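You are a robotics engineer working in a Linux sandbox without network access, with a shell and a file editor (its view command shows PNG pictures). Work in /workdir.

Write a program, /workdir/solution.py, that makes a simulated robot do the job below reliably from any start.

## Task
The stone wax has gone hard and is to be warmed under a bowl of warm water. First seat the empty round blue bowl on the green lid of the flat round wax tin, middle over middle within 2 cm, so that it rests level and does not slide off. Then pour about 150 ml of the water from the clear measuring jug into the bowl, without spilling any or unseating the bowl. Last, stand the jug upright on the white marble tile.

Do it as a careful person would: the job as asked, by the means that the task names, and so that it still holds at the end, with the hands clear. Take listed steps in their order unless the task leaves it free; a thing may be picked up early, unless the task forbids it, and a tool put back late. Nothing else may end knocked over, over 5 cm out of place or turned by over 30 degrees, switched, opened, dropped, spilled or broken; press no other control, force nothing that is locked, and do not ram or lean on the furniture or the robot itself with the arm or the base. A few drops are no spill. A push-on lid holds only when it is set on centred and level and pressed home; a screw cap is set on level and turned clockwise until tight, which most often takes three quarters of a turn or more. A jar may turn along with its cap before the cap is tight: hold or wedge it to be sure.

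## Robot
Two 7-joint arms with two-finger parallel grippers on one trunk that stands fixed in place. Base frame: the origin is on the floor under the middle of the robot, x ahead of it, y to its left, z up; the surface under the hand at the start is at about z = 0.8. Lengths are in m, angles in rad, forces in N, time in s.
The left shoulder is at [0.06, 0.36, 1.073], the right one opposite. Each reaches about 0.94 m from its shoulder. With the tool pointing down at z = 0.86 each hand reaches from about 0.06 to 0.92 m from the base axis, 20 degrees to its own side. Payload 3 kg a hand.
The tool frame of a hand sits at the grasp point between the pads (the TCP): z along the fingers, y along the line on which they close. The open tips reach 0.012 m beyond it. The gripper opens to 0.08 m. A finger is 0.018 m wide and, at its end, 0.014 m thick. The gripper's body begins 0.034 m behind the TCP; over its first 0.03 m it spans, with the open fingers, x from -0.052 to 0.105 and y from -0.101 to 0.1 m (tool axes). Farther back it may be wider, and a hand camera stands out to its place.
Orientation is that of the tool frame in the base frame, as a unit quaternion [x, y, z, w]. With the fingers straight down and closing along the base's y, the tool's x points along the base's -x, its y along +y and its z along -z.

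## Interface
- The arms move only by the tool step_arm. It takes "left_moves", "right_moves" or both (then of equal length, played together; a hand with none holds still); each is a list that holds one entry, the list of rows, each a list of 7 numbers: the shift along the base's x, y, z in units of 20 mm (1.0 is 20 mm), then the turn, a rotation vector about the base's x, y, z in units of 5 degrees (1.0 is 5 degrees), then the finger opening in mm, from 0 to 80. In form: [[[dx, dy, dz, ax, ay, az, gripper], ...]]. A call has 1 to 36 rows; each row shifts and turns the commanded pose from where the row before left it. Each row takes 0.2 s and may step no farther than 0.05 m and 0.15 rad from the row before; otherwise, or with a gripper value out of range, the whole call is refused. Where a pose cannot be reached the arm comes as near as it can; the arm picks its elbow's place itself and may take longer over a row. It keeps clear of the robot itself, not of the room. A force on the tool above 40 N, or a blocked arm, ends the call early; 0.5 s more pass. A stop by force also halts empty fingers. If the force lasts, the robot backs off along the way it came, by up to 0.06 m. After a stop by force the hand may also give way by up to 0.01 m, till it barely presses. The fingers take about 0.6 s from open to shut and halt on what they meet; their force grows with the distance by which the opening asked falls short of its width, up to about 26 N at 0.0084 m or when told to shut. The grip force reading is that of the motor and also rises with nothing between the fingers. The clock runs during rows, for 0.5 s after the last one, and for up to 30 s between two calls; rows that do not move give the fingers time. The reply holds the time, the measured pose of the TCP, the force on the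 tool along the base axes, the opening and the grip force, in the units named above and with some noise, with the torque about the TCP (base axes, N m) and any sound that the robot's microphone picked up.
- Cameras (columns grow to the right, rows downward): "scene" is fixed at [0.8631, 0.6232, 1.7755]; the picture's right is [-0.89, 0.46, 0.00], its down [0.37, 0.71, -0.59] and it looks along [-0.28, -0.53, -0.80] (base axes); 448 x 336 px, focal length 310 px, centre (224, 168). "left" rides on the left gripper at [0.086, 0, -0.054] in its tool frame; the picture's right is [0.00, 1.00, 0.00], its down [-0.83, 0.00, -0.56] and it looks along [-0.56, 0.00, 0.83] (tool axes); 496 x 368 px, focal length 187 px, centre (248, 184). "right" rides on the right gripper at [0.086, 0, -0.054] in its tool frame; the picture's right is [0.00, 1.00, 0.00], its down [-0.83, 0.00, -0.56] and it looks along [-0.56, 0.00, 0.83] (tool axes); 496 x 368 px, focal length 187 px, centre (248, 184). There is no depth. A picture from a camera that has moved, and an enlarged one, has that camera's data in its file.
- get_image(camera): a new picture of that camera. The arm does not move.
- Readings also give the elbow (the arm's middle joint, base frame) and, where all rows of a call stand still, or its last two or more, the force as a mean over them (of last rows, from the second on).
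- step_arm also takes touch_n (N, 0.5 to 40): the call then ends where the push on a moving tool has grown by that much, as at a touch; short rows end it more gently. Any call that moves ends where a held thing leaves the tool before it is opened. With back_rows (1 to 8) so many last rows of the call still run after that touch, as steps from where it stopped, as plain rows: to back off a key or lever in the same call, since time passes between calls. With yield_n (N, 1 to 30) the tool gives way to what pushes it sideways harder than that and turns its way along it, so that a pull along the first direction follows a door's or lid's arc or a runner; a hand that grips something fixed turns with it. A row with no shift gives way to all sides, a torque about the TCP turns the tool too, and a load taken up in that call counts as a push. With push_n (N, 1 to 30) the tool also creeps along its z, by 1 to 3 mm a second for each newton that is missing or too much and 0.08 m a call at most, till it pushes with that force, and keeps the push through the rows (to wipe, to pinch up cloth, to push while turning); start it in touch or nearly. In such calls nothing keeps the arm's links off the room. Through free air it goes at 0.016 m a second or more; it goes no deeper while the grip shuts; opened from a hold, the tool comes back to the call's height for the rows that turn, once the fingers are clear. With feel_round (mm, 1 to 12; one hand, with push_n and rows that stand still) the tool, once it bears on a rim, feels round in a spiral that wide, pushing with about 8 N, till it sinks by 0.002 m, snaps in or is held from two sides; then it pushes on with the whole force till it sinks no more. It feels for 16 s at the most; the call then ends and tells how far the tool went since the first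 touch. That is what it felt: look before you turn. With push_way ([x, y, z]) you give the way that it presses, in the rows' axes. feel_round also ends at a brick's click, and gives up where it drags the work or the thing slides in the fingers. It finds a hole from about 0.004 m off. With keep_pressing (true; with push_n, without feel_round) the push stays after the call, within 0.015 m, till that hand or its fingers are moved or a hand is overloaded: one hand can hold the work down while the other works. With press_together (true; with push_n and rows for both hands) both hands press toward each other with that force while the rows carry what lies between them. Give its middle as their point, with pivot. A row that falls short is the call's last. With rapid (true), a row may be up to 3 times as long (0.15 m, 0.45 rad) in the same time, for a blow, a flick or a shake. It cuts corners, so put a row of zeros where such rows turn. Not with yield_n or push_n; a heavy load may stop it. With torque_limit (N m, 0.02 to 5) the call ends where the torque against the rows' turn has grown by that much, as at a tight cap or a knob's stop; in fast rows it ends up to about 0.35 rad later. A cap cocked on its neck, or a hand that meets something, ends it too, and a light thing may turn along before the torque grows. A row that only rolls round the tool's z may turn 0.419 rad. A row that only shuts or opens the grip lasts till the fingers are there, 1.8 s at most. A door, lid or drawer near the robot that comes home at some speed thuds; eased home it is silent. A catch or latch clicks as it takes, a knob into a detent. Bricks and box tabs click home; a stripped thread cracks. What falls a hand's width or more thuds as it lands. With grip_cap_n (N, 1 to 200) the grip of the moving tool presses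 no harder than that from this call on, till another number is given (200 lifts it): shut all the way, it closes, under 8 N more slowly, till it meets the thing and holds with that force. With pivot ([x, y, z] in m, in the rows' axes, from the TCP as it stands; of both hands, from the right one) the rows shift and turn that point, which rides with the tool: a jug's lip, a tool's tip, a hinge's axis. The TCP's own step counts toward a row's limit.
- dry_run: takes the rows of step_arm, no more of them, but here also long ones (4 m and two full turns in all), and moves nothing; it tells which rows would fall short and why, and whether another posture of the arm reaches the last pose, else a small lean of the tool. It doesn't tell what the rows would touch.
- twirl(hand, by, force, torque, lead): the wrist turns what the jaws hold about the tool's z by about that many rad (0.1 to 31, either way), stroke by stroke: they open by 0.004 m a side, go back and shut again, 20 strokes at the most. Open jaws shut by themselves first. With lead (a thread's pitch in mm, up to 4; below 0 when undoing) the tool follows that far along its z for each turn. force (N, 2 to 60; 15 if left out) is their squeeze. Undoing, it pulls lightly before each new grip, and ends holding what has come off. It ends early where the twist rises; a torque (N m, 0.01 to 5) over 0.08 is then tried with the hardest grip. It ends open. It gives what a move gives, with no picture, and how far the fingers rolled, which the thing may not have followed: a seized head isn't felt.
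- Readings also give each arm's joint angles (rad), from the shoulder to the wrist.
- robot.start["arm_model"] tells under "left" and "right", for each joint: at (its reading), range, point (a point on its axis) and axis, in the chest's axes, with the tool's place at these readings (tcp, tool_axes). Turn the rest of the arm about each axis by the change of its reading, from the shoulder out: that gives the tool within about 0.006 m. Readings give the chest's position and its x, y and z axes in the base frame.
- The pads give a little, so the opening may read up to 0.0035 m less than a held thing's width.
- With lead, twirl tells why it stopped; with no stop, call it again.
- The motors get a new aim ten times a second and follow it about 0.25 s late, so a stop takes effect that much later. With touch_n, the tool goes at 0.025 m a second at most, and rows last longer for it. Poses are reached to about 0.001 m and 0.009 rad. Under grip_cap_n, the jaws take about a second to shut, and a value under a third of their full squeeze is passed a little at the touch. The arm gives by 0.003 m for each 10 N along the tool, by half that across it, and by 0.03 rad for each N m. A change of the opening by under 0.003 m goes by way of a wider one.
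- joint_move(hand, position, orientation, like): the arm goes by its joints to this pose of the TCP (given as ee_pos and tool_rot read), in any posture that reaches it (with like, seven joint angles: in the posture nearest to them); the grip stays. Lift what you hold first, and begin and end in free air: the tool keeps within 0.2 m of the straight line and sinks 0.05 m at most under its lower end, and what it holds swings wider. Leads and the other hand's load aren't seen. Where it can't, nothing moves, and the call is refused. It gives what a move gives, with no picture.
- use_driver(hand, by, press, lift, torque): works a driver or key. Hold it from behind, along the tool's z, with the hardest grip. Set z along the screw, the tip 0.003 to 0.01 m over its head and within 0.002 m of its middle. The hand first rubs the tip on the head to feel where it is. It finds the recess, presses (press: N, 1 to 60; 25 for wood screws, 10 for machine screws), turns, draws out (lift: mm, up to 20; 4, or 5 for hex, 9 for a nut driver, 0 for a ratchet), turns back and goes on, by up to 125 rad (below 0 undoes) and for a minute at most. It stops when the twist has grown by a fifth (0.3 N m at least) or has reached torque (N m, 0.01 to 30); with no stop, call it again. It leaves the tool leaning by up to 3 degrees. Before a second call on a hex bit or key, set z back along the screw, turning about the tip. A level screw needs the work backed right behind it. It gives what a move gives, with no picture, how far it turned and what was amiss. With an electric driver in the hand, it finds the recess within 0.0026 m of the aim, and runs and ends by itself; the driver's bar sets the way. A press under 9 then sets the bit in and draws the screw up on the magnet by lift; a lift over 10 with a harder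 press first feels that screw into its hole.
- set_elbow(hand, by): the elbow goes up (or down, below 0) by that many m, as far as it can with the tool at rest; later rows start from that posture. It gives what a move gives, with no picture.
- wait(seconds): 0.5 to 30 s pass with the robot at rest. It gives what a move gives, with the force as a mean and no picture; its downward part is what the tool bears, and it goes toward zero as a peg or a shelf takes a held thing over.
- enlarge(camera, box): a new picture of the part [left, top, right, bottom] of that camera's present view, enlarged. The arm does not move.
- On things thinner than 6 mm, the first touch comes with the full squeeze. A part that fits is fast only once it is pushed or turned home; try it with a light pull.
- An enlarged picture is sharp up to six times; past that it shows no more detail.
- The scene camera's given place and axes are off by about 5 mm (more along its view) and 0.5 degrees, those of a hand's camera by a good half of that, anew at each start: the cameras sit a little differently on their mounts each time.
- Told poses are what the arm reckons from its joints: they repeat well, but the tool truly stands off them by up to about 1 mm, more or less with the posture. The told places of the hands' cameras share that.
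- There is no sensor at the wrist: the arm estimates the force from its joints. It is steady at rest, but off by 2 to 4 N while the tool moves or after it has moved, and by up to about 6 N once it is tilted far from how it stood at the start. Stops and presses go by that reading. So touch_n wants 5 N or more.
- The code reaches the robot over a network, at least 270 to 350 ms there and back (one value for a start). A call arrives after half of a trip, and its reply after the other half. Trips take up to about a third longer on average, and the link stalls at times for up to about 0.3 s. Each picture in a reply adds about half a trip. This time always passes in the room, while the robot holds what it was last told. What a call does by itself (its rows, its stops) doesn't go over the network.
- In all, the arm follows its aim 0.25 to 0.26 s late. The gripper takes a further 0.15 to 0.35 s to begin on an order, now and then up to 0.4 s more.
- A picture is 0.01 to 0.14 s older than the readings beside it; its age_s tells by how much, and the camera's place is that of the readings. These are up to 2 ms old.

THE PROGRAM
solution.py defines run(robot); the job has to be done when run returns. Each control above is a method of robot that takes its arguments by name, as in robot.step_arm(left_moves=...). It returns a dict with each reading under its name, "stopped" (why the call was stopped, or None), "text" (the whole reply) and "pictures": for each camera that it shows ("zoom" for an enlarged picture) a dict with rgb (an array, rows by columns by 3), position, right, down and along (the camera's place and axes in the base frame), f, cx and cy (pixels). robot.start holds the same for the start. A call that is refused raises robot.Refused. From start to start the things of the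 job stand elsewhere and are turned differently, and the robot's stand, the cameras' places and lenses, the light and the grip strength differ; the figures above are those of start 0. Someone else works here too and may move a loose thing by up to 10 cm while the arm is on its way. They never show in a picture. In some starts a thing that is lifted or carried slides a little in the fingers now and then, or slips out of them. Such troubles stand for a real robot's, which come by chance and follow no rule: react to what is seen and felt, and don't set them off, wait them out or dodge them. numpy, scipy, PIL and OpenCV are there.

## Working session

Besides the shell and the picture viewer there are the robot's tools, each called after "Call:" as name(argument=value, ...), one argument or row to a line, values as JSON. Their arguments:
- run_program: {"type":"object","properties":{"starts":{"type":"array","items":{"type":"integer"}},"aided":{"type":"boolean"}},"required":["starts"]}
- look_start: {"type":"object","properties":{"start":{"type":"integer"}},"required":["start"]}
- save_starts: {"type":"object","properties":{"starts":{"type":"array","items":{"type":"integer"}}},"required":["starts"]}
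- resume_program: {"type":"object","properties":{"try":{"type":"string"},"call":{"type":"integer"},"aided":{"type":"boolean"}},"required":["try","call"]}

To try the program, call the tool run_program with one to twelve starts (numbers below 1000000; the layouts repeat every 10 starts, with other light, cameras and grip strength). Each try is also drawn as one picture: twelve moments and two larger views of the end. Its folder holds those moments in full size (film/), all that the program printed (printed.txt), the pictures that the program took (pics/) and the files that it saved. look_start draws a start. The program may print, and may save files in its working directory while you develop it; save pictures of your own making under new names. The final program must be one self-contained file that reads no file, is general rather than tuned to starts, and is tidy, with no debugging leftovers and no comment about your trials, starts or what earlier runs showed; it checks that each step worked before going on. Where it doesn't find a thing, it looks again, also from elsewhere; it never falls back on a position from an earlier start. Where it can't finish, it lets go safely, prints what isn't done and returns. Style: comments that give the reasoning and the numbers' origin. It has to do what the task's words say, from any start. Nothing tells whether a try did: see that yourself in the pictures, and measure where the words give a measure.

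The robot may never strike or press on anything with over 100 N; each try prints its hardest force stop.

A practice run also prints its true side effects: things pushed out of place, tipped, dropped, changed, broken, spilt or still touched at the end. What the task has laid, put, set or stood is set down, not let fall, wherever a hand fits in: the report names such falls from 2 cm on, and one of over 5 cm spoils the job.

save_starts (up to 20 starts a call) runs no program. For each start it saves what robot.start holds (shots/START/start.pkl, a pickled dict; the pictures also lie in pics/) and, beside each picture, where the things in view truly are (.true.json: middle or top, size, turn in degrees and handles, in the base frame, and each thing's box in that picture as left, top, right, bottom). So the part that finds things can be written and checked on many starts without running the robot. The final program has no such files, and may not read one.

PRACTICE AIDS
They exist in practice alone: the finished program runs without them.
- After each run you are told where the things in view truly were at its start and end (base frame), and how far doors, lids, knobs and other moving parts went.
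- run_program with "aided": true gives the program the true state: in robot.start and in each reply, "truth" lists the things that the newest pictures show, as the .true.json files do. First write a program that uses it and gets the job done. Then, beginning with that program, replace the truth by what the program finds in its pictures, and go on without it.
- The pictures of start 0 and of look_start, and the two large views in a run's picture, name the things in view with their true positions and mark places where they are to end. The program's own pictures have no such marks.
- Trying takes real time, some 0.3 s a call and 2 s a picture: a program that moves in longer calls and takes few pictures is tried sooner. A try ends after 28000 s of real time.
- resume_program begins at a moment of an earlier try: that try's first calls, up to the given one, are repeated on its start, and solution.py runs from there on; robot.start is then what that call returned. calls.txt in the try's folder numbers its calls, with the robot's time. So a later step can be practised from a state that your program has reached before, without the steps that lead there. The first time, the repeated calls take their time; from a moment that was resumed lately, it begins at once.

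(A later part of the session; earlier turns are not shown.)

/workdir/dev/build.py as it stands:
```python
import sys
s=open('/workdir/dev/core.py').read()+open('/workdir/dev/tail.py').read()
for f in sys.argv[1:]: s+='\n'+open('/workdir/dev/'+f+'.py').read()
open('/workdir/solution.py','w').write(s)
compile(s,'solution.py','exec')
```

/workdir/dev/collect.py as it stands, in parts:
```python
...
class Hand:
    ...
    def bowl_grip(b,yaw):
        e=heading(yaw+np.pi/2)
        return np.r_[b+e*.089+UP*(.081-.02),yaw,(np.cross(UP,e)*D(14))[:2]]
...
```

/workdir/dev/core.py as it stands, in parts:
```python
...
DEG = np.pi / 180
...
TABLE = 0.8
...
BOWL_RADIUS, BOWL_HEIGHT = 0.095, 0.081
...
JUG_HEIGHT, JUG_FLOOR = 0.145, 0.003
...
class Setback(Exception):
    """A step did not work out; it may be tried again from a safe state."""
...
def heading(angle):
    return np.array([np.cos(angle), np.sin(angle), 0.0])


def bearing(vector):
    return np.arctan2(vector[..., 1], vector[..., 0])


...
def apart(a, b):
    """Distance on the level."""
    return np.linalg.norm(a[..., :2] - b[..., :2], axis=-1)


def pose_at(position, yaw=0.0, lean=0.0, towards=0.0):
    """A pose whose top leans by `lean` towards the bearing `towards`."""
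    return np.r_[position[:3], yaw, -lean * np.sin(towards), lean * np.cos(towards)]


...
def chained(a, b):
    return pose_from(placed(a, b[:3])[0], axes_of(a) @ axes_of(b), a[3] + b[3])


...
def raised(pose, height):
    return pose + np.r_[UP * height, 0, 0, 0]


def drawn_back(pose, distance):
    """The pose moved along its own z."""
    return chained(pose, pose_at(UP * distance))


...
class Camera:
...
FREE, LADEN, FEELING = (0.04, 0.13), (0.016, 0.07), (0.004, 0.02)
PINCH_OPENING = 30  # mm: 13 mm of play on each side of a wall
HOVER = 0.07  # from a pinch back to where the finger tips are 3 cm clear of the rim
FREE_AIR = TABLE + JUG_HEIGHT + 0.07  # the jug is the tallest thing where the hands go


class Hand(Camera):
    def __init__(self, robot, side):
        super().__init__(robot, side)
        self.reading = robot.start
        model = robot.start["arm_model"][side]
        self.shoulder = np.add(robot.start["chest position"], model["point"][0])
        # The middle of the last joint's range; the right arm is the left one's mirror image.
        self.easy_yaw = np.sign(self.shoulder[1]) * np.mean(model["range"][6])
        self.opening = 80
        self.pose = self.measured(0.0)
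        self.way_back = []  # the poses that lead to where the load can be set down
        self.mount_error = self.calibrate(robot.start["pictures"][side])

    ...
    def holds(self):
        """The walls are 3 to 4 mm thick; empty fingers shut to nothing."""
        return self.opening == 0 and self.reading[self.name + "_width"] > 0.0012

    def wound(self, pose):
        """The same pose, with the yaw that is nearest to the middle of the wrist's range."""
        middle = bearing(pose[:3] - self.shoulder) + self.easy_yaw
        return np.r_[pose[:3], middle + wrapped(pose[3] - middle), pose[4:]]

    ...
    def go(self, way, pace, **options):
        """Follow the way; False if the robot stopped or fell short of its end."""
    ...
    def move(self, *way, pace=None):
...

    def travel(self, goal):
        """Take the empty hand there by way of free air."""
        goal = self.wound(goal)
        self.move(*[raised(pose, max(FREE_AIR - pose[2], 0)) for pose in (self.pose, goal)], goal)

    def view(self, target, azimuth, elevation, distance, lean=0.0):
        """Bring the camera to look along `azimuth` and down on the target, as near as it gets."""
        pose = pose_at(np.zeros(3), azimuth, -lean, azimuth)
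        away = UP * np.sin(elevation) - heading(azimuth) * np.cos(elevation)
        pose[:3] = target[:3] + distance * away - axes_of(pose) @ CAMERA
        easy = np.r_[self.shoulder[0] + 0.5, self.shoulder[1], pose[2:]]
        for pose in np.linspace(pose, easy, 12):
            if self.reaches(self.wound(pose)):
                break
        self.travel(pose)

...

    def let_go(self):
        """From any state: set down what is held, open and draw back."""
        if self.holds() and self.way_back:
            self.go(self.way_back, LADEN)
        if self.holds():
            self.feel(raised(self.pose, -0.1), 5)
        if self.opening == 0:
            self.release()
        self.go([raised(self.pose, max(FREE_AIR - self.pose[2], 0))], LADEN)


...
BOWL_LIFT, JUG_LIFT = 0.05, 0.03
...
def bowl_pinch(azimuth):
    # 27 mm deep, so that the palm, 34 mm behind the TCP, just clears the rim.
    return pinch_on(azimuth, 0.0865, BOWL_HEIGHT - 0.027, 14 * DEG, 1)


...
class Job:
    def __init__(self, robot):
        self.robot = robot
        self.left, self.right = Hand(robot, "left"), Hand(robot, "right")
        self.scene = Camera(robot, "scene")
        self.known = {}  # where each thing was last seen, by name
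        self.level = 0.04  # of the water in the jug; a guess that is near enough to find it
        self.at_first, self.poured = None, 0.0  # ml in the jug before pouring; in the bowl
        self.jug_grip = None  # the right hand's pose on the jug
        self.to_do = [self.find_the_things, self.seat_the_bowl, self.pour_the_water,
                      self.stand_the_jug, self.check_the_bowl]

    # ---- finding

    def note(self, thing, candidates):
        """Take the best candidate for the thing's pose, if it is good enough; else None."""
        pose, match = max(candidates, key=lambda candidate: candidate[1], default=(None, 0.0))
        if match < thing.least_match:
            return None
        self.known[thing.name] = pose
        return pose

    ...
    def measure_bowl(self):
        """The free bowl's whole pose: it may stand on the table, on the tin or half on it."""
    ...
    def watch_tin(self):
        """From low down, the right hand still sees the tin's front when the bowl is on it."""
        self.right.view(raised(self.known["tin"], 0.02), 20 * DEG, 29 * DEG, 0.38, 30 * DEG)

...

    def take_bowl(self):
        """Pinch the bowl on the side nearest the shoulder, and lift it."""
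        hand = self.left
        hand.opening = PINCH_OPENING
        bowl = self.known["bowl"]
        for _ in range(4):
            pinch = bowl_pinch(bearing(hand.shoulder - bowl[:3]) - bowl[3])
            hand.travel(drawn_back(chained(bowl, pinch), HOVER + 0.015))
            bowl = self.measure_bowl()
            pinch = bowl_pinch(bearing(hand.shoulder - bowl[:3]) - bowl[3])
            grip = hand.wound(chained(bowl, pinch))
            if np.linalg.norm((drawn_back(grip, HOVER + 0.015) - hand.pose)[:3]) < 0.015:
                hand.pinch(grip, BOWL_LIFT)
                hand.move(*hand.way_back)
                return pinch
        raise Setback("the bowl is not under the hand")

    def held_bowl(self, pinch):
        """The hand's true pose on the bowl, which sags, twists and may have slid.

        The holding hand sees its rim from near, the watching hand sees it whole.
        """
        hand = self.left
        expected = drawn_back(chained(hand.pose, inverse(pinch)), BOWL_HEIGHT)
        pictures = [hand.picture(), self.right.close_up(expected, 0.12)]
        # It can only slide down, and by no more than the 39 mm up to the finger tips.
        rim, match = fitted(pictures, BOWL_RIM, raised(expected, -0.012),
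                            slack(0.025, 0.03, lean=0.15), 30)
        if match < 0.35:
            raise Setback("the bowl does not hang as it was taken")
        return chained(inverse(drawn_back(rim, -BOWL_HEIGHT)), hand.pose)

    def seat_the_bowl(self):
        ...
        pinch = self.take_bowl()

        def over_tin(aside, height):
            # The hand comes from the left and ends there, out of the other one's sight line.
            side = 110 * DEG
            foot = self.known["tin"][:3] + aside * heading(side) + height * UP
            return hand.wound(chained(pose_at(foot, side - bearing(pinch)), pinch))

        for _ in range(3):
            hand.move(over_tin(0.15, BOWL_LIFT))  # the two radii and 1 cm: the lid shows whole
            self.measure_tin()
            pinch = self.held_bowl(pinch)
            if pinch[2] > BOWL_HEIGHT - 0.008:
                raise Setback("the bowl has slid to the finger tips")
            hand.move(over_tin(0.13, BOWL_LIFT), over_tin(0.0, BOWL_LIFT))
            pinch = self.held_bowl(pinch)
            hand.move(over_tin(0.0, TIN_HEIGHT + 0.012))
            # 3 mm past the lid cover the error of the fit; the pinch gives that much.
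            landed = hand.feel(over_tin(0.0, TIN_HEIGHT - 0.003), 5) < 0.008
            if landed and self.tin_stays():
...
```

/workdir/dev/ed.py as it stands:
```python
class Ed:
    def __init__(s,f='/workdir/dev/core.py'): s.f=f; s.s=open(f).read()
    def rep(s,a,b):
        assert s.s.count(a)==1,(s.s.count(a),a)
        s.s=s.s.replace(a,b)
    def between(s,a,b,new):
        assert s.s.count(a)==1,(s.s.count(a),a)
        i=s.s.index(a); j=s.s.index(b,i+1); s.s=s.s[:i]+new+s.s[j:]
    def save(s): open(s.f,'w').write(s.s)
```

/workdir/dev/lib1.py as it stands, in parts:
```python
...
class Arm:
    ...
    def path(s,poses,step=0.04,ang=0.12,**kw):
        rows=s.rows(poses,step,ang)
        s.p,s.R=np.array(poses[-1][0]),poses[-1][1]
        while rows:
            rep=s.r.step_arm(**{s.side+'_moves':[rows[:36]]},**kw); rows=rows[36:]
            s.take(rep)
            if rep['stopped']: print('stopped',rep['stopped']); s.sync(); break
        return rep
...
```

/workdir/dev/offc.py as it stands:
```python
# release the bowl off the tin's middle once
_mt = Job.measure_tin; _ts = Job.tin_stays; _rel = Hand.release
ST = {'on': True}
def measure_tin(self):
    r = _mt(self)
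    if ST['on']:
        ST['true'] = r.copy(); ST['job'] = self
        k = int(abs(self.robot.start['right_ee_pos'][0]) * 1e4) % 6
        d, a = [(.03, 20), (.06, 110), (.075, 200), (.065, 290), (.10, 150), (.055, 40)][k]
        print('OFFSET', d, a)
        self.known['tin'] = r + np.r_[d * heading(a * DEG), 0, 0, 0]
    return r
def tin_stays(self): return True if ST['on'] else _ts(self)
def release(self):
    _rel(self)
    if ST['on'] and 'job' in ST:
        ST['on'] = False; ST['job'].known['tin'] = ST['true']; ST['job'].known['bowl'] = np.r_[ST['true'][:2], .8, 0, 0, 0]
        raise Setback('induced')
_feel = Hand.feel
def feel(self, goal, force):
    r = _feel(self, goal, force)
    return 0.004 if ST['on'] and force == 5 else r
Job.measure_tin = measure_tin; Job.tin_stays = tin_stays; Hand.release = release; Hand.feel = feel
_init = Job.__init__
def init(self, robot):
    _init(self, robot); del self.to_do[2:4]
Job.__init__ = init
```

Call:
run_program(
  starts=[20,22,24,25,26,27,28],
  aided=true,
)

```text
start 20: the program ran to its end; ended at 115 s after 77 calls; force stops 4, the hardest at 48 N; side effects: none; picture: runs/023_start20/film.png
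truly, at the start (base frame, m): water bowl middle [0.681, 0.431, 0.84], turned 85.0 degrees; wax tin lid middle [0.653, 0.05, 0.825], turned -90.0 degrees; measuring jug middle [0.617, -0.45, 0.872], turned -19.0 degrees; marble floor tile middle [0.821, -0.174, 0.804], turned 153.0 degrees; stone wax tin middle [0.653, 0.05, 0.814], turned -90.0 degrees
truly, at the end (base frame, m): water bowl middle [0.572, 0.02, 0.858], turned 6.0 degrees; wax tin lid middle [0.653, 0.05, 0.825], turned -90.0 degrees; measuring jug middle [0.617, -0.45, 0.872], turned -19.0 degrees; marble floor tile middle [0.821, -0.174, 0.804], turned 153.0 degrees; stone wax tin middle [0.653, 0.05, 0.814], turned -90.0 degrees; left bench drawer middle [0.689, 0.262, 0.682], slid to 0.0 (shut 0.0, open 0.36)
truly, parts that move: left bench drawer slides from 0 (shut) to 360 (open) mm: 0 at the start, 0 to 0 on the way, 0 at the end; right bench drawer slides from 0 (shut) to 360 (open) mm: 0 at the start, 0 to 0 on the way, 0 at the end
Could not seat the bowl: induced.
Could not seat the bowl: the left hand did not arrive: stopped in row 15 (left hand): the force on the tool passed its limit at 40 N (the readings are from after the stop) (hand on the other arm); the commanded pose is now the measured one.
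Could not seat the bowl: the left hand did not arrive: stopped in row 8 (left hand): the force on the tool passed its limit at 41 N (the readings are from after the stop) (hand on the other arm); the commanded pose is now the measured one.
Could not seat the bowl: the right hand did not arrive: out of reach.
Could not seat the bowl: the left hand did not arrive: stopped in row 3 (left hand): the force on the tool passed its limit at 46 N (the readings are from after the stop) (hand on the other arm); the commanded pose is now the measured one.
Could not seat the bowl: the right hand did not arrive: out of reach.
Could not seat the bowl: the left hand did not arrive: stopped in row 4 (left hand): the force on the tool passed its limit at 48 N (the readings are from after the stop) (hand on the other arm); the commanded pose is now the measured one.
Could not seat the bowl: the left hand did not arrive: out of reach.
Not done: seat the bowl, check the bowl.

start 22: the program ran to its end; ended at 119 s after 78 calls; force stops 3, the hardest at 50 N; side effects: none; picture: runs/023_start22/film.png
truly, at the start (base frame, m): water bowl middle [0.751, 0.366, 0.84], turned 124.0 degrees; wax tin lid middle [0.707, 0.0, 0.825], turned -90.0 degrees; measuring jug middle [0.616, -0.326, 0.872], turned -81.0 degrees; marble floor tile middle [0.89, -0.389, 0.804], turned -31.0 degrees; stone wax tin middle [0.707, 0.0, 0.814], turned -90.0 degrees
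truly, at the end (base frame, m): water bowl middle [0.622, -0.029, 0.858], turned 49.0 degrees; wax tin lid middle [0.707, 0.0, 0.825], turned -90.0 degrees; measuring jug middle [0.616, -0.326, 0.872], turned -81.0 degrees; marble floor tile middle [0.89, -0.389, 0.804], turned -31.0 degrees; stone wax tin middle [0.707, 0.0, 0.814], turned -90.0 degrees; left bench drawer middle [0.739, 0.212, 0.682], slid to 0.0 (shut 0.0, open 0.36)
truly, parts that move: left bench drawer slides from 0 (shut) to 360 (open) mm: 0 at the start, 0 to 0 on the way, 0 at the end; right bench drawer slides from 0 (shut) to 360 (open) mm: 0 at the start, 0 to 0 on the way, 0 at the end
Could not seat the bowl: induced.
Could not seat the bowl: the left hand did not arrive: out of reach.
Could not seat the bowl: the left hand did not arrive: stopped in row 3 (right hand): the force on the tool passed its limit at 44 N (the readings are from after the stop) (hand on the other arm); the commanded pose is now the measured one.
Could not seat the bowl: the left hand did not arrive: out of reach.
Could not seat the bowl: the left hand did not arrive: stopped in row 4 (left hand): the force on the tool passed its limit at 43 N (the readings are from after the stop) (hand on the other arm); the commanded pose is now the measured one.
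Could not seat the bowl: the left hand did not arrive: out of reach.
Could not seat the bowl: the left hand did not arrive: out of reach.
Could not seat the bowl: the right hand did not arrive: stopped in row 3 (left hand): the force on the tool passed its limit at 50 N (the readings are from after the stop) (hand on the other arm); the commanded pose is now the measured one.
Not done: seat the bowl, check the bowl.

start 24: the program ran to its end; ended at 48 s after 25 calls; force stops 0; side effects: none; picture: runs/023_start24/film.png
truly, at the start (base frame, m): water bowl middle [0.841, 0.284, 0.84], turned 16.0 degrees; wax tin lid middle [0.706, 0.0, 0.825], turned -90.0 degrees; measuring jug middle [0.65, -0.297, 0.872], turned 6.0 degrees; marble floor tile middle [0.899, -0.223, 0.804], turned -170.0 degrees; stone wax tin middle [0.706, 0.0, 0.814], turned -90.0 degrees
truly, at the end (base frame, m): water bowl middle [0.843, 0.279, 0.84], turned 12.0 degrees; wax tin lid middle [0.706, 0.0, 0.825], turned -90.0 degrees; measuring jug middle [0.65, -0.297, 0.872], turned 6.0 degrees; marble floor tile middle [0.899, -0.223, 0.804], turned -170.0 degrees; left bench drawer middle [0.739, 0.212, 0.682], slid to 0.0 (shut 0.0, open 0.36); stone wax tin middle [0.706, 0.0, 0.814], turned -90.0 degrees; wipe on the roll middle [1.053, 0.041, 0.908], its own corners [[1.1, 0.02, 0.801], [1.102, 0.021, 1.012], [1.062, 0.092, 1.015], [1.066, 0.092, 0.803]], 3% lying open; wipe on the roll middle [1.079, 0.074, 0.906], its own corners [[1.013, 0.078, 0.8], [1.01, 0.101, 1.011], [1.102, 0.022, 1.012], [1.101, 0.02, 0.801]], 5% lying open; started roll of wipes middle [1.07, 0.05, 0.91], turned -90.0 degrees; sponge middle [1.13, 0.19, 0.816]
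truly, parts that move: left bench drawer slides from 0 (shut) to 360 (open) mm: 0 at the start, 0 to 0 on the way, 0 at the end
Could not seat the bowl: the bowl has slid to the finger tips.
st):
  File "solution.py", line 1075, in run
    HOOK(SPY)
    ~~~~^^^^^
  File "solution.py", line 990, in run
    job.left.let_go()
    ~~~~~~~~~~~~~~~^^
  File "solution.py", line 1050, in g
    r = f(self, *a, **k)
  File "solution.py", line 519, in let_go
    self.release()
    ~~~~~~~~~~~~^^
  File "solution.py", line 1100, in release
    raise Setback('induced')
<run_path>.Setback: induced

start 25: the program ran to its end; ended at 110 s after 76 calls; force stops 1, the hardest at 40 N; side effects: none; picture: runs/023_start25/film.png
truly, at the start (base frame, m): water bowl middle [0.551, 0.305, 0.84], turned 170.0 degrees; wax tin lid middle [0.65, -0.131, 0.825], turned -90.0 degrees; measuring jug middle [0.512, -0.534, 0.872], turned -152.0 degrees; marble floor tile middle [0.845, -0.502, 0.804], turned -77.0 degrees
truly, at the end (base frame, m): water bowl middle [0.568, -0.162, 0.858], turned 108.0 degrees; wax tin lid middle [0.65, -0.131, 0.825], turned -90.0 degrees; measuring jug middle [0.512, -0.534, 0.872], turned -152.0 degrees; marble floor tile middle [0.845, -0.502, 0.804], turned -77.0 degrees; stone wax tin middle [0.65, -0.131, 0.814], turned -90.0 degrees; right bench drawer middle [0.639, -0.313, 0.682], slid to 0.0 (shut 0.0, open 0.36)
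truly, parts that move: left bench drawer slides from 0 (shut) to 360 (open) mm: 0 at the start, 0 to 0 on the way, 0 at the end; right bench drawer slides from 0 (shut) to 360 (open) mm: 0 at the start, 0 to 0 on the way, 0 at the end
Could not seat the bowl: induced.
Could not seat the bowl: the left hand did not arrive: out of reach.
Could not seat the bowl: the left hand did not arrive: out of reach.
Could not seat the bowl: the right hand did not arrive: out of reach.
Could not seat the bowl: the left hand did not arrive: out of reach.
Could not seat the bowl: the left hand did not arrive: out of reach.
Could not seat the bowl: the right hand did not arrive: out of reach.
Could not seat the bowl: the left hand did not arrive: out of reach.
Not done: seat the bowl, check the bowl.

start 26: the program ran to its end; ended at 108 s after 75 calls; force stops 2, the hardest at 42 N; side effects: none; picture: runs/023_start26/film.png
truly, at the start (base frame, m): water bowl middle [0.693, 0.369, 0.84], turned 35.0 degrees; wax tin lid middle [0.732, 0.0, 0.825], turned -90.0 degrees; measuring jug middle [0.605, -0.484, 0.872], turned -71.0 degrees; marble floor tile middle [0.936, -0.199, 0.804], turned 68.0 degrees
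truly, at the end (base frame, m): water bowl middle [0.648, -0.033, 0.858], turned -37.0 degrees; wax tin lid middle [0.732, 0.0, 0.825], turned -90.0 degrees; measuring jug middle [0.605, -0.484, 0.872], turned -71.0 degrees; marble floor tile middle [0.936, -0.199, 0.804], turned 68.0 degrees; stone wax tin middle [0.732, 0.0, 0.814], turned -90.0 degrees; left bench drawer middle [0.639, 0.212, 0.682], slid to 0.0 (shut 0.0, open 0.36); wipe on the roll middle [0.953, 0.041, 0.908], its own corners [[1.0, 0.02, 0.801], [1.002, 0.021, 1.012], [0.962, 0.092, 1.015], [0.966, 0.092, 0.803]], 3% lying open; started roll of wipes middle [0.97, 0.05, 0.91], turned -90.0 degrees
truly, parts that move: left bench drawer slides from 0 (shut) to 360 (open) mm: 0 at the start, 0 to 0 on the way, 0 at the end
Could not seat the bowl: induced.
Could not seat the bowl: the left hand did not arrive: stopped in row 16 (left hand): the force on the tool passed its limit at 40 N (the readings are from after the stop) (hand on the other arm); the commanded pose is now the measured one.
Could not seat the bowl: the left hand did not arrive: stopped in row 8 (left hand): the force on the tool passed its limit at 42 N (the readings are from after the stop) (hand on the other arm); the commanded pose is now the measured one.
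Could not seat the bowl: the left hand did not arrive: out of reach.
Could not seat the bowl: the right hand did not arrive: out of reach.
Could not seat the bowl: the right hand did not arrive: out of reach.
Could not seat the bowl: the right hand did not arrive: out of reach.
Could not seat the bowl: the right hand did not arrive: out of reach.
Not done: seat the bowl, check the bowl.

start 27: the program ran to its end; ended at 95 s after 59 calls; force stops 0; side effects: none; picture: runs/023_start27/film.png
truly, at the start (base frame, m): water bowl middle [0.721, 0.274, 0.84], turned 120.0 degrees; wax tin lid middle [0.655, 0.05, 0.825], turned -90.0 degrees; measuring jug middle [0.642, -0.346, 0.872], turned 19.0 degrees; marble floor tile middle [0.902, -0.287, 0.804], turned 139.0 degrees; stone wax tin middle [0.655, 0.05, 0.814], turned -90.0 degrees; left bench drawer middle [0.739, 0.262, 0.682], slid to 0.0 (shut 0.0, open 0.36)
truly, at the end (base frame, m): water bowl middle [0.658, 0.051, 0.872], turned -7.0 degrees; wax tin lid middle [0.656, 0.05, 0.825], turned -90.0 degrees; measuring jug middle [0.642, -0.346, 0.872], turned 19.0 degrees; marble floor tile middle [0.902, -0.287, 0.804], turned 139.0 degrees; stone wax tin middle [0.656, 0.05, 0.814], turned -90.0 degrees; left bench drawer middle [0.739, 0.262, 0.682], slid to 0.0 (shut 0.0, open 0.36); wipe on the roll middle [1.053, 0.091, 0.908], its own corners [[1.1, 0.07, 0.801], [1.102, 0.071, 1.012], [1.062, 0.142, 1.015], [1.066, 0.142, 0.803]], 3% lying open
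truly, parts that move: left bench drawer slides from 0 (shut) to 360 (open) mm: 0 at the start, 0 to 0 on the way, 0 at the end
Could not seat the bowl: induced.
Done: the bowl sits on the tin with about 0 ml, the jug on the tile.

start 28: the program ran to its end; ended at 108 s after 75 calls; force stops 2, the hardest at 45 N; side effects: none; picture: runs/023_start28/film.png
truly, at the start (base frame, m): water bowl middle [0.707, 0.17, 0.84], turned 48.0 degrees; wax tin lid middle [0.715, -0.05, 0.825], turned -90.0 degrees; measuring jug middle [0.56, -0.255, 0.872], turned 108.0 degrees; marble floor tile middle [0.804, -0.444, 0.804], turned -47.0 degrees; stone wax tin middle [0.715, -0.05, 0.814], turned -90.0 degrees
truly, at the end (base frame, m): water bowl middle [0.628, -0.082, 0.857], turned -8.0 degrees; wax tin lid middle [0.715, -0.05, 0.825], turned -90.0 degrees; measuring jug middle [0.56, -0.255, 0.872], turned 108.0 degrees; marble floor tile middle [0.804, -0.444, 0.804], turned -47.0 degrees; stone wax tin middle [0.715, -0.05, 0.814], turned -90.0 degrees; left bench drawer middle [0.639, 0.162, 0.682], slid to 0.0 (shut 0.0, open 0.36); right bench drawer middle [0.639, -0.363, 0.682], slid to 0.0 (shut 0.0, open 0.36); wipe on the roll middle [0.953, -0.009, 0.908], its own corners [[1.0, -0.03, 0.801], [1.002, -0.029, 1.012], [0.962, 0.042, 1.015], [0.966, 0.043, 0.803]], 3% lying open
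truly, parts that move: right bench drawer slides from 0 (shut) to 360 (open) mm: 0 at the start, 0 to 0 on the way, 0 at the end; left bench drawer slides from 0 (shut) to 360 (open) mm: 0 at the start, 0 to 0 on the way, 0 at the end
Could not seat the bowl: induced.
Could not seat the bowl: the left hand did not arrive: out of reach.
Could not seat the bowl: the left hand did not arrive: stopped in row 4 (left hand): the force on the tool passed its limit at 40 N (the readings are from after the stop) (hand on the other arm); the commanded pose is now the measured one.
Could not seat the bowl: the right hand did not arrive: out of reach.
Could not seat the bowl: the left hand did not arrive: out of reach.
Could not seat the bowl: the left hand did not arrive: out of reach.
Could not seat the bowl: the right hand did not arrive: out of reach.
Could not seat the bowl: the right hand did not arrive: stopped in row 3 (right hand): the force on the tool passed its limit at 45 N (the readings are from after the stop) (hand on the other arm); the commanded pose is now the measured one.
Not done: seat the bowl, check the bowl.
```

```bash
cd /workdir; grep -v "^   dry" runs/023_start20/out.txt | cut -c1-200 | sed -n '28,60p';  grep -v "^   dry" runs/023_start27/out.txt | cut -c1-200 | sed -n '28,60p'
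```

```text
   #24 t41.8 left rows 3 [0.5591 0.1051 0.8972] F [ 1.2  0.4 -0.3] w 0.0044 q7 -2.695 
   #25 t43.8 left rows 4 [0.5596 0.1052 0.8865] F [-0.8  0.2  0.6] w 0.0044 q7 -2.705 stopped in row 4 (left hand): the force on the tool changed by as much as was asked; the c
   #26 t45.2 left rows 2 [0.5596 0.1048 0.8863] F [-1.   1.2  4.1] w 0.0044 q7 -2.702 stopped in row 2 (left hand): the force on the tool changed by as much as was asked; the c
#26 t45.2 > release left
   #27 t46.8 left rows 2 [0.5597 0.1048 0.8858] F [1.2 0.  0.6] w 0.0304 q7 -2.686 
   #28 t49.1 left rows 7 [0.5542 0.1234 0.954 ] F [-0.1  2.3  0.6] w 0.0304 q7 -2.707 
Could not seat the bowl: induced.
#28 t49.1 > let_go left
   #29 t51.1 left rows 6 [0.5536 0.1233 1.0154] F [ 0.5  1.6 -0.3] w 0.0304 q7 -2.681 
#29 t51.1 > let_go right
   #30 t52.6 right rows 3 [ 0.4393 -0.0291  1.0141] F [ 1.   0.4 -3. ] w 0.0801 q7 0.679 
#30 t52.6 > seat_the_bowl 
#31 t52.6 glance left bowl [0.5593 0.0093 0.8   ] lean 0.0 | err mm [-12.7 -10.7  21. ] yaw 58 true tilt 22.0 (m 0.43)
   #33 t55.2 right rows 3 [ 0.4416 -0.0285  0.9997] F [ 0.6 -0.8  0.2] w 0.0801 q7 0.749 
#33 t55.2 > take_bowl 
   #34 t58.6 left rows 11 [0.4713 0.0707 0.9364] F [0.7 0.2 1.6] w 0.0304 q7 -1.574 
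#35 t58.6 glance left bowl None (m 0.28)
   #37 t64.5 left rows 19 [0.5567 0.0102 1.0956] F [-1.1  3.4  0.3] w 0.0304 q7 0.091 
#38 t64.5 glance left bowl [0.5711 0.0171 0.8   ] lean 0.0 | err mm [-0.9 -2.9 21. ] yaw 138 true tilt 22.0 (m 0.73)
#39 t64.5 measure_bowl [0.5836 0.0256 0.821 ] lean 18.6 | err mm [11.6  5.6 42. ] yaw -6 true tilt 22.0 (m 0.94)
   #40 t69.6 left rows 21 [0.4864 0.0522 1.0421] F [1.1 1.4 1.9] w 0.0304 q7 -1.004 stopped in row 15 (left hand): the force on the tool passed its limit at 40 N (the reading
Could not seat the bowl: the left hand did not arrive: stopped in row 15 (left hand): the force on the tool passed its limit at 40 N (the readings are from after the stop) (hand on the other arm); the
#40 t69.6 > let_go left
   #41 t71.1 left rows 3 [0.4866 0.0523 1.0427] F [-0.2  1.7  0.9] w 0.0304 q7 -0.997 
#41 t71.1 > let_go right
   #42 t72.5 right rows 3 [ 0.433  -0.0303  1.0093] F [ -2.5  -2.7 -10.4] w 0.0801 q7 0.733 
#42 t72.5 > seat_the_bowl 
#43 t72.5 glance left bowl [0.5822 0.0236 0.821 ] lean 18.6 | err mm [10.2  3.6 42. ] yaw 124 true tilt 22.0 (m 0.80)
   #45 t75.3 right rows 4 [ 0.4369 -0.0266  1.0015] F [-16.5  -6.5  -3.4] w 0.0801 q7 0.724 
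#45 t75.3 > take_bowl 
   #46 t77.6 left rows 9 [0.4628 0.0628 1.0113] F [ 2.  -0.1  1.2] w 0.0304 q7 -1.155 stopped in row 8 (left hand): the force on the tool passed its limit at 41 N (the readings
Could not seat the bowl: the left hand did not arrive: stopped in row 8 (left hand): the force on the tool passed its limit at 41 N (the readings are from after the stop) (hand on the other arm); the 
#46 t77.6 > let_go left
   #24 t43.0 left rows 3 [0.5378 0.1811 0.8987] F [-1.3  0.2  0. ] w 0.0046 q7 -2.787 
   #25 t44.7 left rows 4 [0.5377 0.1815 0.8843] F [-1.9  1.1  1. ] w 0.0046 q7 -2.813 
#25 t44.7 > release left
   #26 t46.3 left rows 2 [0.538  0.1815 0.8834] F [-0.1 -0.4 -0.6] w 0.0296 q7 -2.787 
   #27 t48.6 left rows 7 [0.5306 0.1992 0.9507] F [ 0.8 -0.2 -1.4] w 0.0296 q7 -2.8 
Could not seat the bowl: induced.
#27 t48.6 > let_go left
   #28 t50.8 left rows 7 [0.5298 0.1995 1.0159] F [ 1.2  1.8 -0.8] w 0.0296 q7 -2.754 
#28 t50.8 > let_go right
   #29 t52.3 right rows 3 [ 0.4359 -0.0256  1.0142] F [-0.1 -0.7 -0.9] w 0.08 q7 0.649 
#29 t52.3 > seat_the_bowl 
#30 t52.3 glance left bowl [0.5387 0.0978 0.8   ] lean 0.0 | err mm [ 0.7 -1.2  0. ] yaw 36 true tilt 0.0 (m 0.76)
   #32 t55.0 right rows 3 [ 0.4378 -0.0282  1.0007] F [-0.6 -0.5  0.7] w 0.08 q7 0.703 
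#32 t55.0 > take_bowl 
   #33 t58.0 left rows 11 [0.4442 0.1488 0.9373] F [1.3 0.4 0.6] w 0.0296 q7 -1.813 
#34 t58.0 glance left bowl [0.5399 0.0992 0.8   ] lean 0.0 | err mm [1.9 0.2 0. ] yaw 87 true tilt 0.0 (m 0.64)
#35 t58.0 measure_bowl [0.5382 0.0994 0.8   ] lean 0.0 | err mm [0.2 0.4 0. ] yaw -32 true tilt 0.0 (m 0.72)
#35 t58.0 > pinch left
   #36 t61.1 left rows 3 [0.4499 0.1465 0.9083] F [-0.6  0.1  0.1] w 0.0296 q7 -1.71 
   #37 t64.7 left rows 14 [0.4606 0.1398 0.8551] F [ 0.4 -1.5  1.2] w 0.0296 q7 -1.162 
   #38 t66.4 left rows 2 [0.4608 0.1401 0.8562] F [-0.5 -0.6  0.3] w 0.0027 q7 -1.154 
   #39 t68.6 left rows 6 [0.4611 0.1398 0.9054] F [-0.6  1.  -0.7] w 0.0027 q7 -1.607 
   #40 t72.6 left rows 15 [0.5726 0.2719 0.9043] F [-0.6 -2.8 -2. ] w 0.0027 q7 -2.847 
#41 t72.6 glance right tin [0.657  0.0504 0.8   ] lean 0.0 | err mm [2.  0.4 0. ] yaw -70 true tilt 0.0 (m 0.72)
#42 t72.6 measure_tin [0.6553 0.0499 0.8   ] lean 0.0 | err mm [ 0.3 -0.1  0. ] yaw -70 true tilt 0.0 (m 0.89)
#44 t72.6 held_bowl pinch [-0.076   0.0401  0.055   4.2114 -0.1134 -0.246 ] [0.6028 0.1929 0.8468] lean 1.8 | err mm [-4.2 -1.1  3.8] yaw -35 true tilt 2.0 (m 0.58)
   #45 t78.8 left rows 12 [0.6249 0.1292 0.9058] F [-1.3 -0.5 -1.9] w 0.0027 q7 -2.466 
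#47 t78.8 held_bowl pinch [-0.076   0.0391  0.0542  4.2124 -0.1196 -0.2424] [0.6564 0.0508 0.8509] lean 0.4 | err mm [-1.6 -0.2  2.9] yaw -35 true tilt 1.0 (m 0.62)
   #48 t81.6 left rows 3 [0.6251 0.1297 0.8991] F [-0.3  1.3 -1.5] w 0.0027 q7 -2.477 
   #49 t83.5 left rows 4 [0.6251 0.1292 0.8869] F [-1.7 -0.3 -0.2] w 0.0027 q7 -2.473 stopped in row 4 (left hand): the force on the tool changed by as much as was asked; the c
   #50 t84.9 left rows 1 [0.6255 0.1294 0.8869] F [-1.5  1.   0.4] w 0.0027 q7 -2.475 stopped in row 1 (left hand): the force on the tool changed by as much as was asked; the c
#51 t84.9 tin_stays True [0.6551 0.05   0.8   ] lean 0.0 | err mm [-0.9  0.   0. ] yaw -70 true tilt 0.0 (m 0.64)
#51 t84.9 > release left
```

View /workdir/runs/023_start20/film.png

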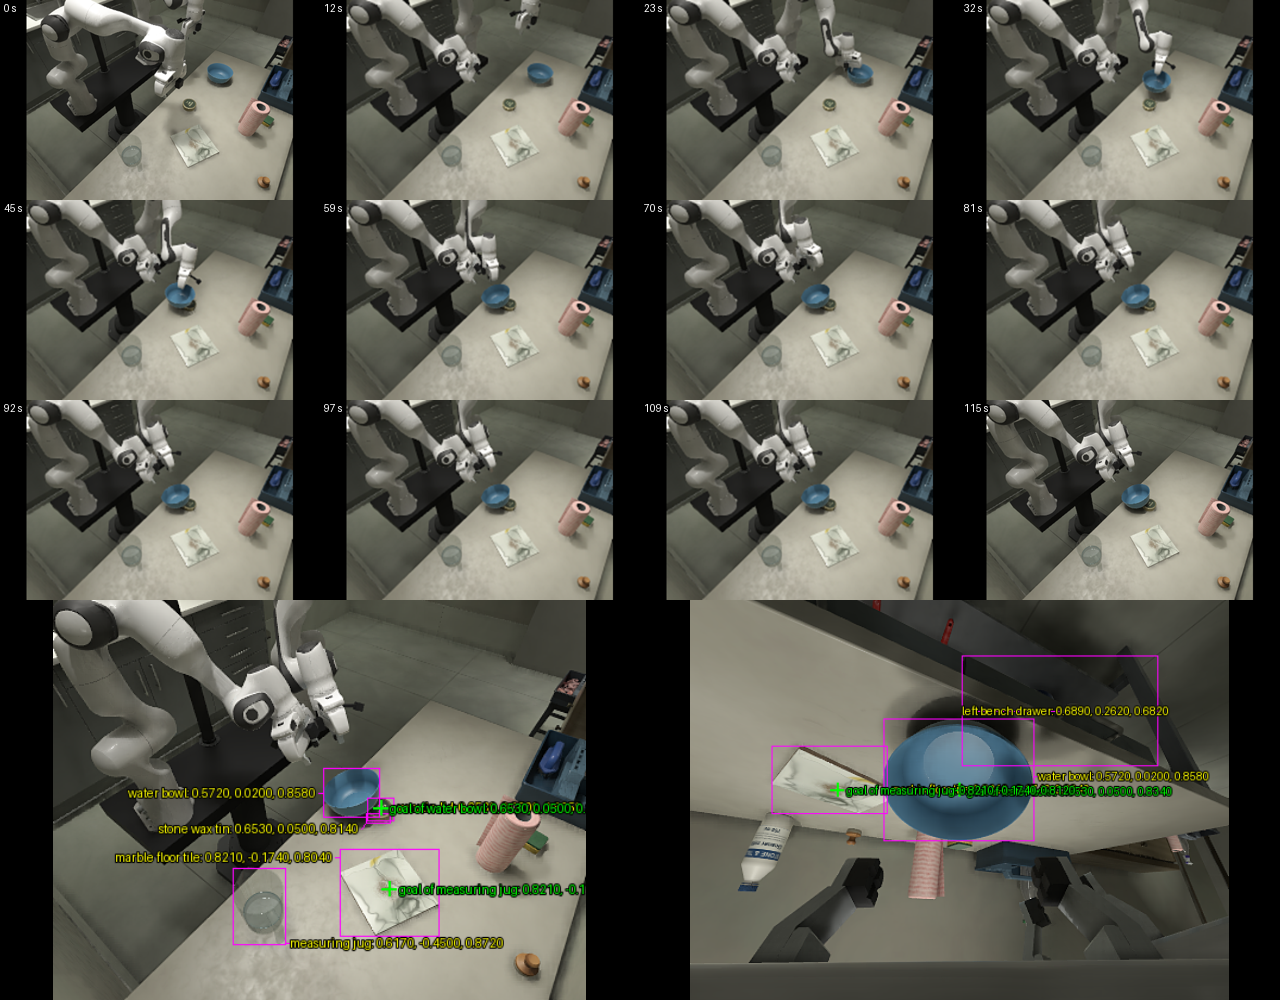

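```bash
cd /workdir; cat > /tmp/e.py <<'E'
import sys; sys.path.insert(0,'/workdir/dev')
from ed import Ed
e=Ed()
e.rep('''FREE_AIR = TABLE + JUG_HEIGHT + 0.07  # the jug is the tallest thing where the hands go
''','''FREE_AIR = TABLE + JUG_HEIGHT + 0.07  # the jug is the tallest thing where the hands go
HANDS_APART = 0.32  # a hand with its camera, or a leaning wrist, takes up to 0.15 round the TCP
''')
e.rep('''        self.way_back = []  # the poses that lead to where the load can be set down
''','''        self.home = pose_at([0.45, 0.5 * np.sign(self.shoulder[1]), 1.15])  # out of the way
        self.other = None
        self.way_back = []  # the poses that lead to where the load can be set down
''')
e.between('    def travel(self','    def view(','''    def by_free_air(self, goal):
        goal = self.wound(goal)
        return [*(raised(pose, max(FREE_AIR - pose[2], 0)) for pose in (self.pose, goal)), goal]

    def travel(self, goal):
        """Take the empty hand there; the other one makes way unless it is at work."""
        if not self.other.holds() and apart(self.other.pose, goal) < HANDS_APART:
            self.other.move(*self.other.by_free_air(self.other.home))
        if abs(self.wound(goal) - self.pose).max() > 0.005:
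            self.move(*self.by_free_air(goal))

''')
e.rep('''        """From any state: set down what is held, open and draw back."""''','''        """From any state: set down what is held, open and go home."""''')
e.rep('''        self.go([raised(self.pose, max(FREE_AIR - self.pose[2], 0))], LADEN)
''','''        self.go(self.by_free_air(self.home), FREE)
''')
e.rep('''        self.scene = Camera(robot, "scene")
''','''        self.left.other, self.right.other = self.right, self.left
        self.scene = Camera(robot, "scene")
''')
e.rep('''    # ---- finding
''','''    def let_go(self):
        for hand in sorted((self.left, self.right), key=Hand.holds):  # an empty one makes way first
            hand.let_go()

    # ---- finding
''')
e.between('    def take_bowl','    def held_bowl','''    def bowl_grip(self):
        """The pinch on the bowl's side nearest the shoulder, and the hand's pose for it."""
        bowl = self.known["bowl"]
        pinch = bowl_pinch(bearing(self.left.shoulder - bowl[:3]) - bowl[3])
        grip = self.left.wound(chained(bowl, pinch))
        # On a tipped bowl the hand follows only as far as leaves its body 2 cm over the table.
        grip[4:] *= min(26 * DEG / np.hypot(*grip[4:]), 1)
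        return pinch, grip

    def take_bowl(self):
        """Hover over the rim until a new look finds it under the hand; then pinch and lift."""
        hand = self.left
        hand.opening = PINCH_OPENING
        for _ in range(4):
            hand.travel(drawn_back(self.bowl_grip()[1], HOVER + 0.015))
            self.measure_bowl()
            pinch, grip = self.bowl_grip()
            if np.linalg.norm((drawn_back(grip, HOVER + 0.015) - hand.pose)[:3]) < 0.015:
                hand.pinch(grip, BOWL_LIFT)
                hand.move(*hand.way_back)
                return pinch
        raise Setback("the bowl is not under the hand")

''')
e.rep('''        for _ in range(3):
            hand.move(over_tin(0.15, BOWL_LIFT))  # the two radii and 1 cm: the lid shows whole
            self.measure_tin()
''','''        for _ in range(4):
            hand.move(over_tin(0.15, BOWL_LIFT))  # the two radii and 1 cm: the lid shows whole
            self.watch_tin()
            expected = self.known["tin"]
            if apart(self.measure_tin(), expected) > 0.02:
                continue
''')
e.rep('''            job.left.let_go()
            job.right.let_go()
    job.right.let_go()
''','''            job.let_go()
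    job.let_go()
''')
e.save()
E
python /tmp/e.py
python - <<'E'
import sys; sys.path.insert(0,'/workdir/dev')
from ed import Ed
e=Ed('/workdir/dev/offc.py')
e.rep("k = int(abs(self.robot.start['right_ee_pos'][0]) * 1e4) % 6","k = int(self.robot.start['pictures']['scene']['rgb'].sum()) % 7")
e.rep("[(.03, 20), (.06, 110), (.075, 200), (.065, 290), (.10, 150), (.055, 40)]","[(.03, 20), (.06, 110), (.075, 160), (.065, 290), (.08, 110), (.055, 40), (.075, 200)]")
e.rep("        self.known['tin'] = r + np.r_[d * heading(a * DEG), 0, 0, 0]\n","        ST['off'] = np.r_[d * heading(a * DEG), 0, 0, 0]\n")
e.rep("def tin_stays","""_hb = Job.held_bowl
def held_bowl(self, p):
    r = _hb(self, p)
    if ST['on'] and r[2] < BOWL_HEIGHT - .008: self.known['tin'] = ST['true'] + ST['off']; ST['armed'] = True
    return r
Job.held_bowl = held_bowl
def tin_stays""")
e.rep("if ST['on'] and 'job' in ST:","if ST['on'] and ST.get('landed'):")
e.rep("    return 0.004 if","    if ST['on'] and force == 5 and ST.get('armed') and goal[2] > .87: ST['landed'] = True\n    return 0.004 if")
e.save()
E
python dev/build.py offc
```

```text
(no output)
```

Call:
run_program(
  starts=[20,22,25,26,28,31,33],
  aided=true,
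)

```text
start 20: the program ran to its end; ended at 148 s after 78 calls; force stops 0; side effects: none; picture: runs/024_start20/film.png
truly, at the start (base frame, m): water bowl middle [0.681, 0.431, 0.84], turned 85.0 degrees; wax tin lid middle [0.653, 0.05, 0.825], turned -90.0 degrees; measuring jug middle [0.617, -0.45, 0.872], turned -19.0 degrees; marble floor tile middle [0.821, -0.174, 0.804], turned 153.0 degrees; stone wax tin middle [0.653, 0.05, 0.814], turned -90.0 degrees
truly, at the end (base frame, m): water bowl middle [0.653, 0.049, 0.872], turned -42.0 degrees; wax tin lid middle [0.653, 0.05, 0.825], turned -91.0 degrees; measuring jug middle [0.617, -0.45, 0.872], turned -19.0 degrees; marble floor tile middle [0.821, -0.174, 0.804], turned 153.0 degrees
truly, parts that move: left bench drawer slides from 0 (shut) to 360 (open) mm: 0 at the start, 0 to 0 on the way, 0 at the end; right bench drawer slides from 0 (shut) to 360 (open) mm: 0 at the start, 0 to 0 on the way, 0 at the end
Could not seat the bowl: induced.
Done: the bowl sits on the tin with about 0 ml, the jug on the tile.

start 22: the program ran to its end; ended at 145 s after 76 calls; force stops 0; side effects: none; picture: runs/024_start22/film.png
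truly, at the start (base frame, m): water bowl middle [0.751, 0.366, 0.84], turned 124.0 degrees; wax tin lid middle [0.707, 0.0, 0.825], turned -90.0 degrees; measuring jug middle [0.616, -0.326, 0.872], turned -81.0 degrees; marble floor tile middle [0.89, -0.389, 0.804], turned -31.0 degrees; stone wax tin middle [0.707, 0.0, 0.814], turned -90.0 degrees
truly, at the end (base frame, m): water bowl middle [0.705, -0.001, 0.872], turned 18.0 degrees; measuring jug middle [0.616, -0.326, 0.872], turned -81.0 degrees; marble floor tile middle [0.89, -0.389, 0.804], turned -31.0 degrees
truly, parts that move: left bench drawer slides from 0 (shut) to 360 (open) mm: 0 at the start, 0 to 0 on the way, 0 at the end; right bench drawer slides from 0 (shut) to 360 (open) mm: 0 at the start, 0 to 0 on the way, 0 at the end
Could not seat the bowl: induced.
Done: the bowl sits on the tin with about 0 ml, the jug on the tile.

start 25: the program ran to its end; ended at 122 s after 69 calls; force stops 0; side effects: none; picture: runs/024_start25/film.png
truly, at the start (base frame, m): water bowl middle [0.551, 0.305, 0.84], turned 170.0 degrees; wax tin lid middle [0.65, -0.131, 0.825], turned -90.0 degrees; measuring jug middle [0.512, -0.534, 0.872], turned -152.0 degrees; marble floor tile middle [0.845, -0.502, 0.804], turned -77.0 degrees
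truly, at the end (base frame, m): water bowl middle [0.652, -0.131, 0.872], turned 77.0 degrees; measuring jug middle [0.512, -0.534, 0.872], turned -152.0 degrees; marble floor tile middle [0.845, -0.502, 0.804], turned -77.0 degrees
truly, parts that move: left bench drawer slides from 0 (shut) to 360 (open) mm: 0 at the start, 0 to 0 on the way, 0 at the end; right bench drawer slides from 0 (shut) to 360 (open) mm: 0 at the start, 0 to 0 on the way, 0 at the end
Could not seat the bowl: induced.
Done: the bowl sits on the tin with about 0 ml, the jug on the tile.

start 26: the program ran to its end; ended at 189 s after 102 calls; force stops 0; side effects: none; picture: runs/024_start26/film.png
truly, at the start (base frame, m): water bowl middle [0.693, 0.369, 0.84], turned 35.0 degrees; wax tin lid middle [0.732, 0.0, 0.825], turned -90.0 degrees; measuring jug middle [0.605, -0.484, 0.872], turned -71.0 degrees; marble floor tile middle [0.936, -0.199, 0.804], turned 68.0 degrees
truly, at the end (base frame, m): water bowl middle [0.734, 0.0, 0.872], turned -86.0 degrees; wax tin lid middle [0.732, 0.0, 0.825], turned -90.0 degrees; measuring jug middle [0.605, -0.484, 0.872], turned -71.0 degrees; marble floor tile middle [0.936, -0.199, 0.804], turned 68.0 degrees
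truly, parts that move: left bench drawer slides from 0 (shut) to 360 (open) mm: 0 at the start, 0 to 0 on the way, 0 at the end
Could not seat the bowl: induced.
Could not seat the bowl: the bowl is not under the hand.
Done: the bowl sits on the tin with about 0 ml, the jug on the tile.

start 28: the program ran to its end; ended at 131 s after 74 calls; force stops 0; side effects: none; picture: runs/024_start28/film.png
truly, at the start (base frame, m): water bowl middle [0.707, 0.17, 0.84], turned 48.0 degrees; wax tin lid middle [0.715, -0.05, 0.825], turned -90.0 degrees; measuring jug middle [0.56, -0.255, 0.872], turned 108.0 degrees; marble floor tile middle [0.804, -0.444, 0.804], turned -47.0 degrees; stone wax tin middle [0.715, -0.05, 0.814], turned -90.0 degrees
truly, at the end (base frame, m): water bowl middle [0.714, -0.051, 0.872], turned -50.0 degrees; measuring jug middle [0.56, -0.255, 0.872], turned 108.0 degrees; marble floor tile middle [0.804, -0.444, 0.804], turned -47.0 degrees
truly, parts that move: right bench drawer slides from 0 (shut) to 360 (open) mm: 0 at the start, 0 to 0 on the way, 0 at the end; left bench drawer slides from 0 (shut) to 360 (open) mm: 0 at the start, 0 to 0 on the way, 0 at the end
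Could not seat the bowl: induced.
Done: the bowl sits on the tin with about 0 ml, the jug on the tile.

start 31: the program ran to its end; ended at 143 s after 74 calls; force stops 0; side effects: none; picture: runs/024_start31/film.png
truly, at the start (base frame, m): water bowl middle [0.656, 0.454, 0.84], turned 10.0 degrees; wax tin lid middle [0.65, 0.124, 0.825], turned -90.0 degrees; measuring jug middle [0.515, -0.345, 0.872], turned -42.0 degrees; marble floor tile middle [0.825, -0.367, 0.804], turned 99.0 degrees; stone wax tin middle [0.65, 0.124, 0.814], turned -90.0 degrees
truly, at the end (base frame, m): water bowl middle [0.649, 0.123, 0.872], turned -112.0 degrees; wax tin lid middle [0.65, 0.124, 0.825], turned -91.0 degrees; measuring jug middle [0.515, -0.345, 0.872], turned -42.0 degrees; marble floor tile middle [0.825, -0.367, 0.804], turned 99.0 degrees
truly, parts that move: left bench drawer slides from 0 (shut) to 360 (open) mm: 0 at the start, 0 to 0 on the way, 0 at the end
Could not seat the bowl: induced.
Done: the bowl sits on the tin with about 0 ml, the jug on the tile.

start 33: the program ran to its end; ended at 144 s after 82 calls; force stops 0; side effects: none; picture: runs/024_start33/film.png
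truly, at the start (base frame, m): water bowl middle [0.828, 0.35, 0.84], turned -124.0 degrees; wax tin lid middle [0.7, -0.048, 0.825], turned -90.0 degrees; measuring jug middle [0.565, -0.452, 0.872], turned -28.0 degrees; marble floor tile middle [0.928, -0.322, 0.804], turned 163.0 degrees; stone wax tin middle [0.7, -0.048, 0.814], turned -90.0 degrees
truly, at the end (base frame, m): water bowl middle [0.699, -0.047, 0.872], turned 135.0 degrees; measuring jug middle [0.565, -0.452, 0.872], turned -28.0 degrees; marble floor tile middle [0.928, -0.322, 0.804], turned 163.0 degrees
truly, parts that move: left bench drawer slides from 0 (shut) to 360 (open) mm: 0 at the start, 0 to 0 on the way, 0 at the end; right bench drawer slides from 0 (shut) to 360 (open) mm: 0 at the start, 0 to 0 on the way, 0 at the end
Could not seat the bowl: induced.
Done: the bowl sits on the tin with about 0 ml, the jug on the tile.
```

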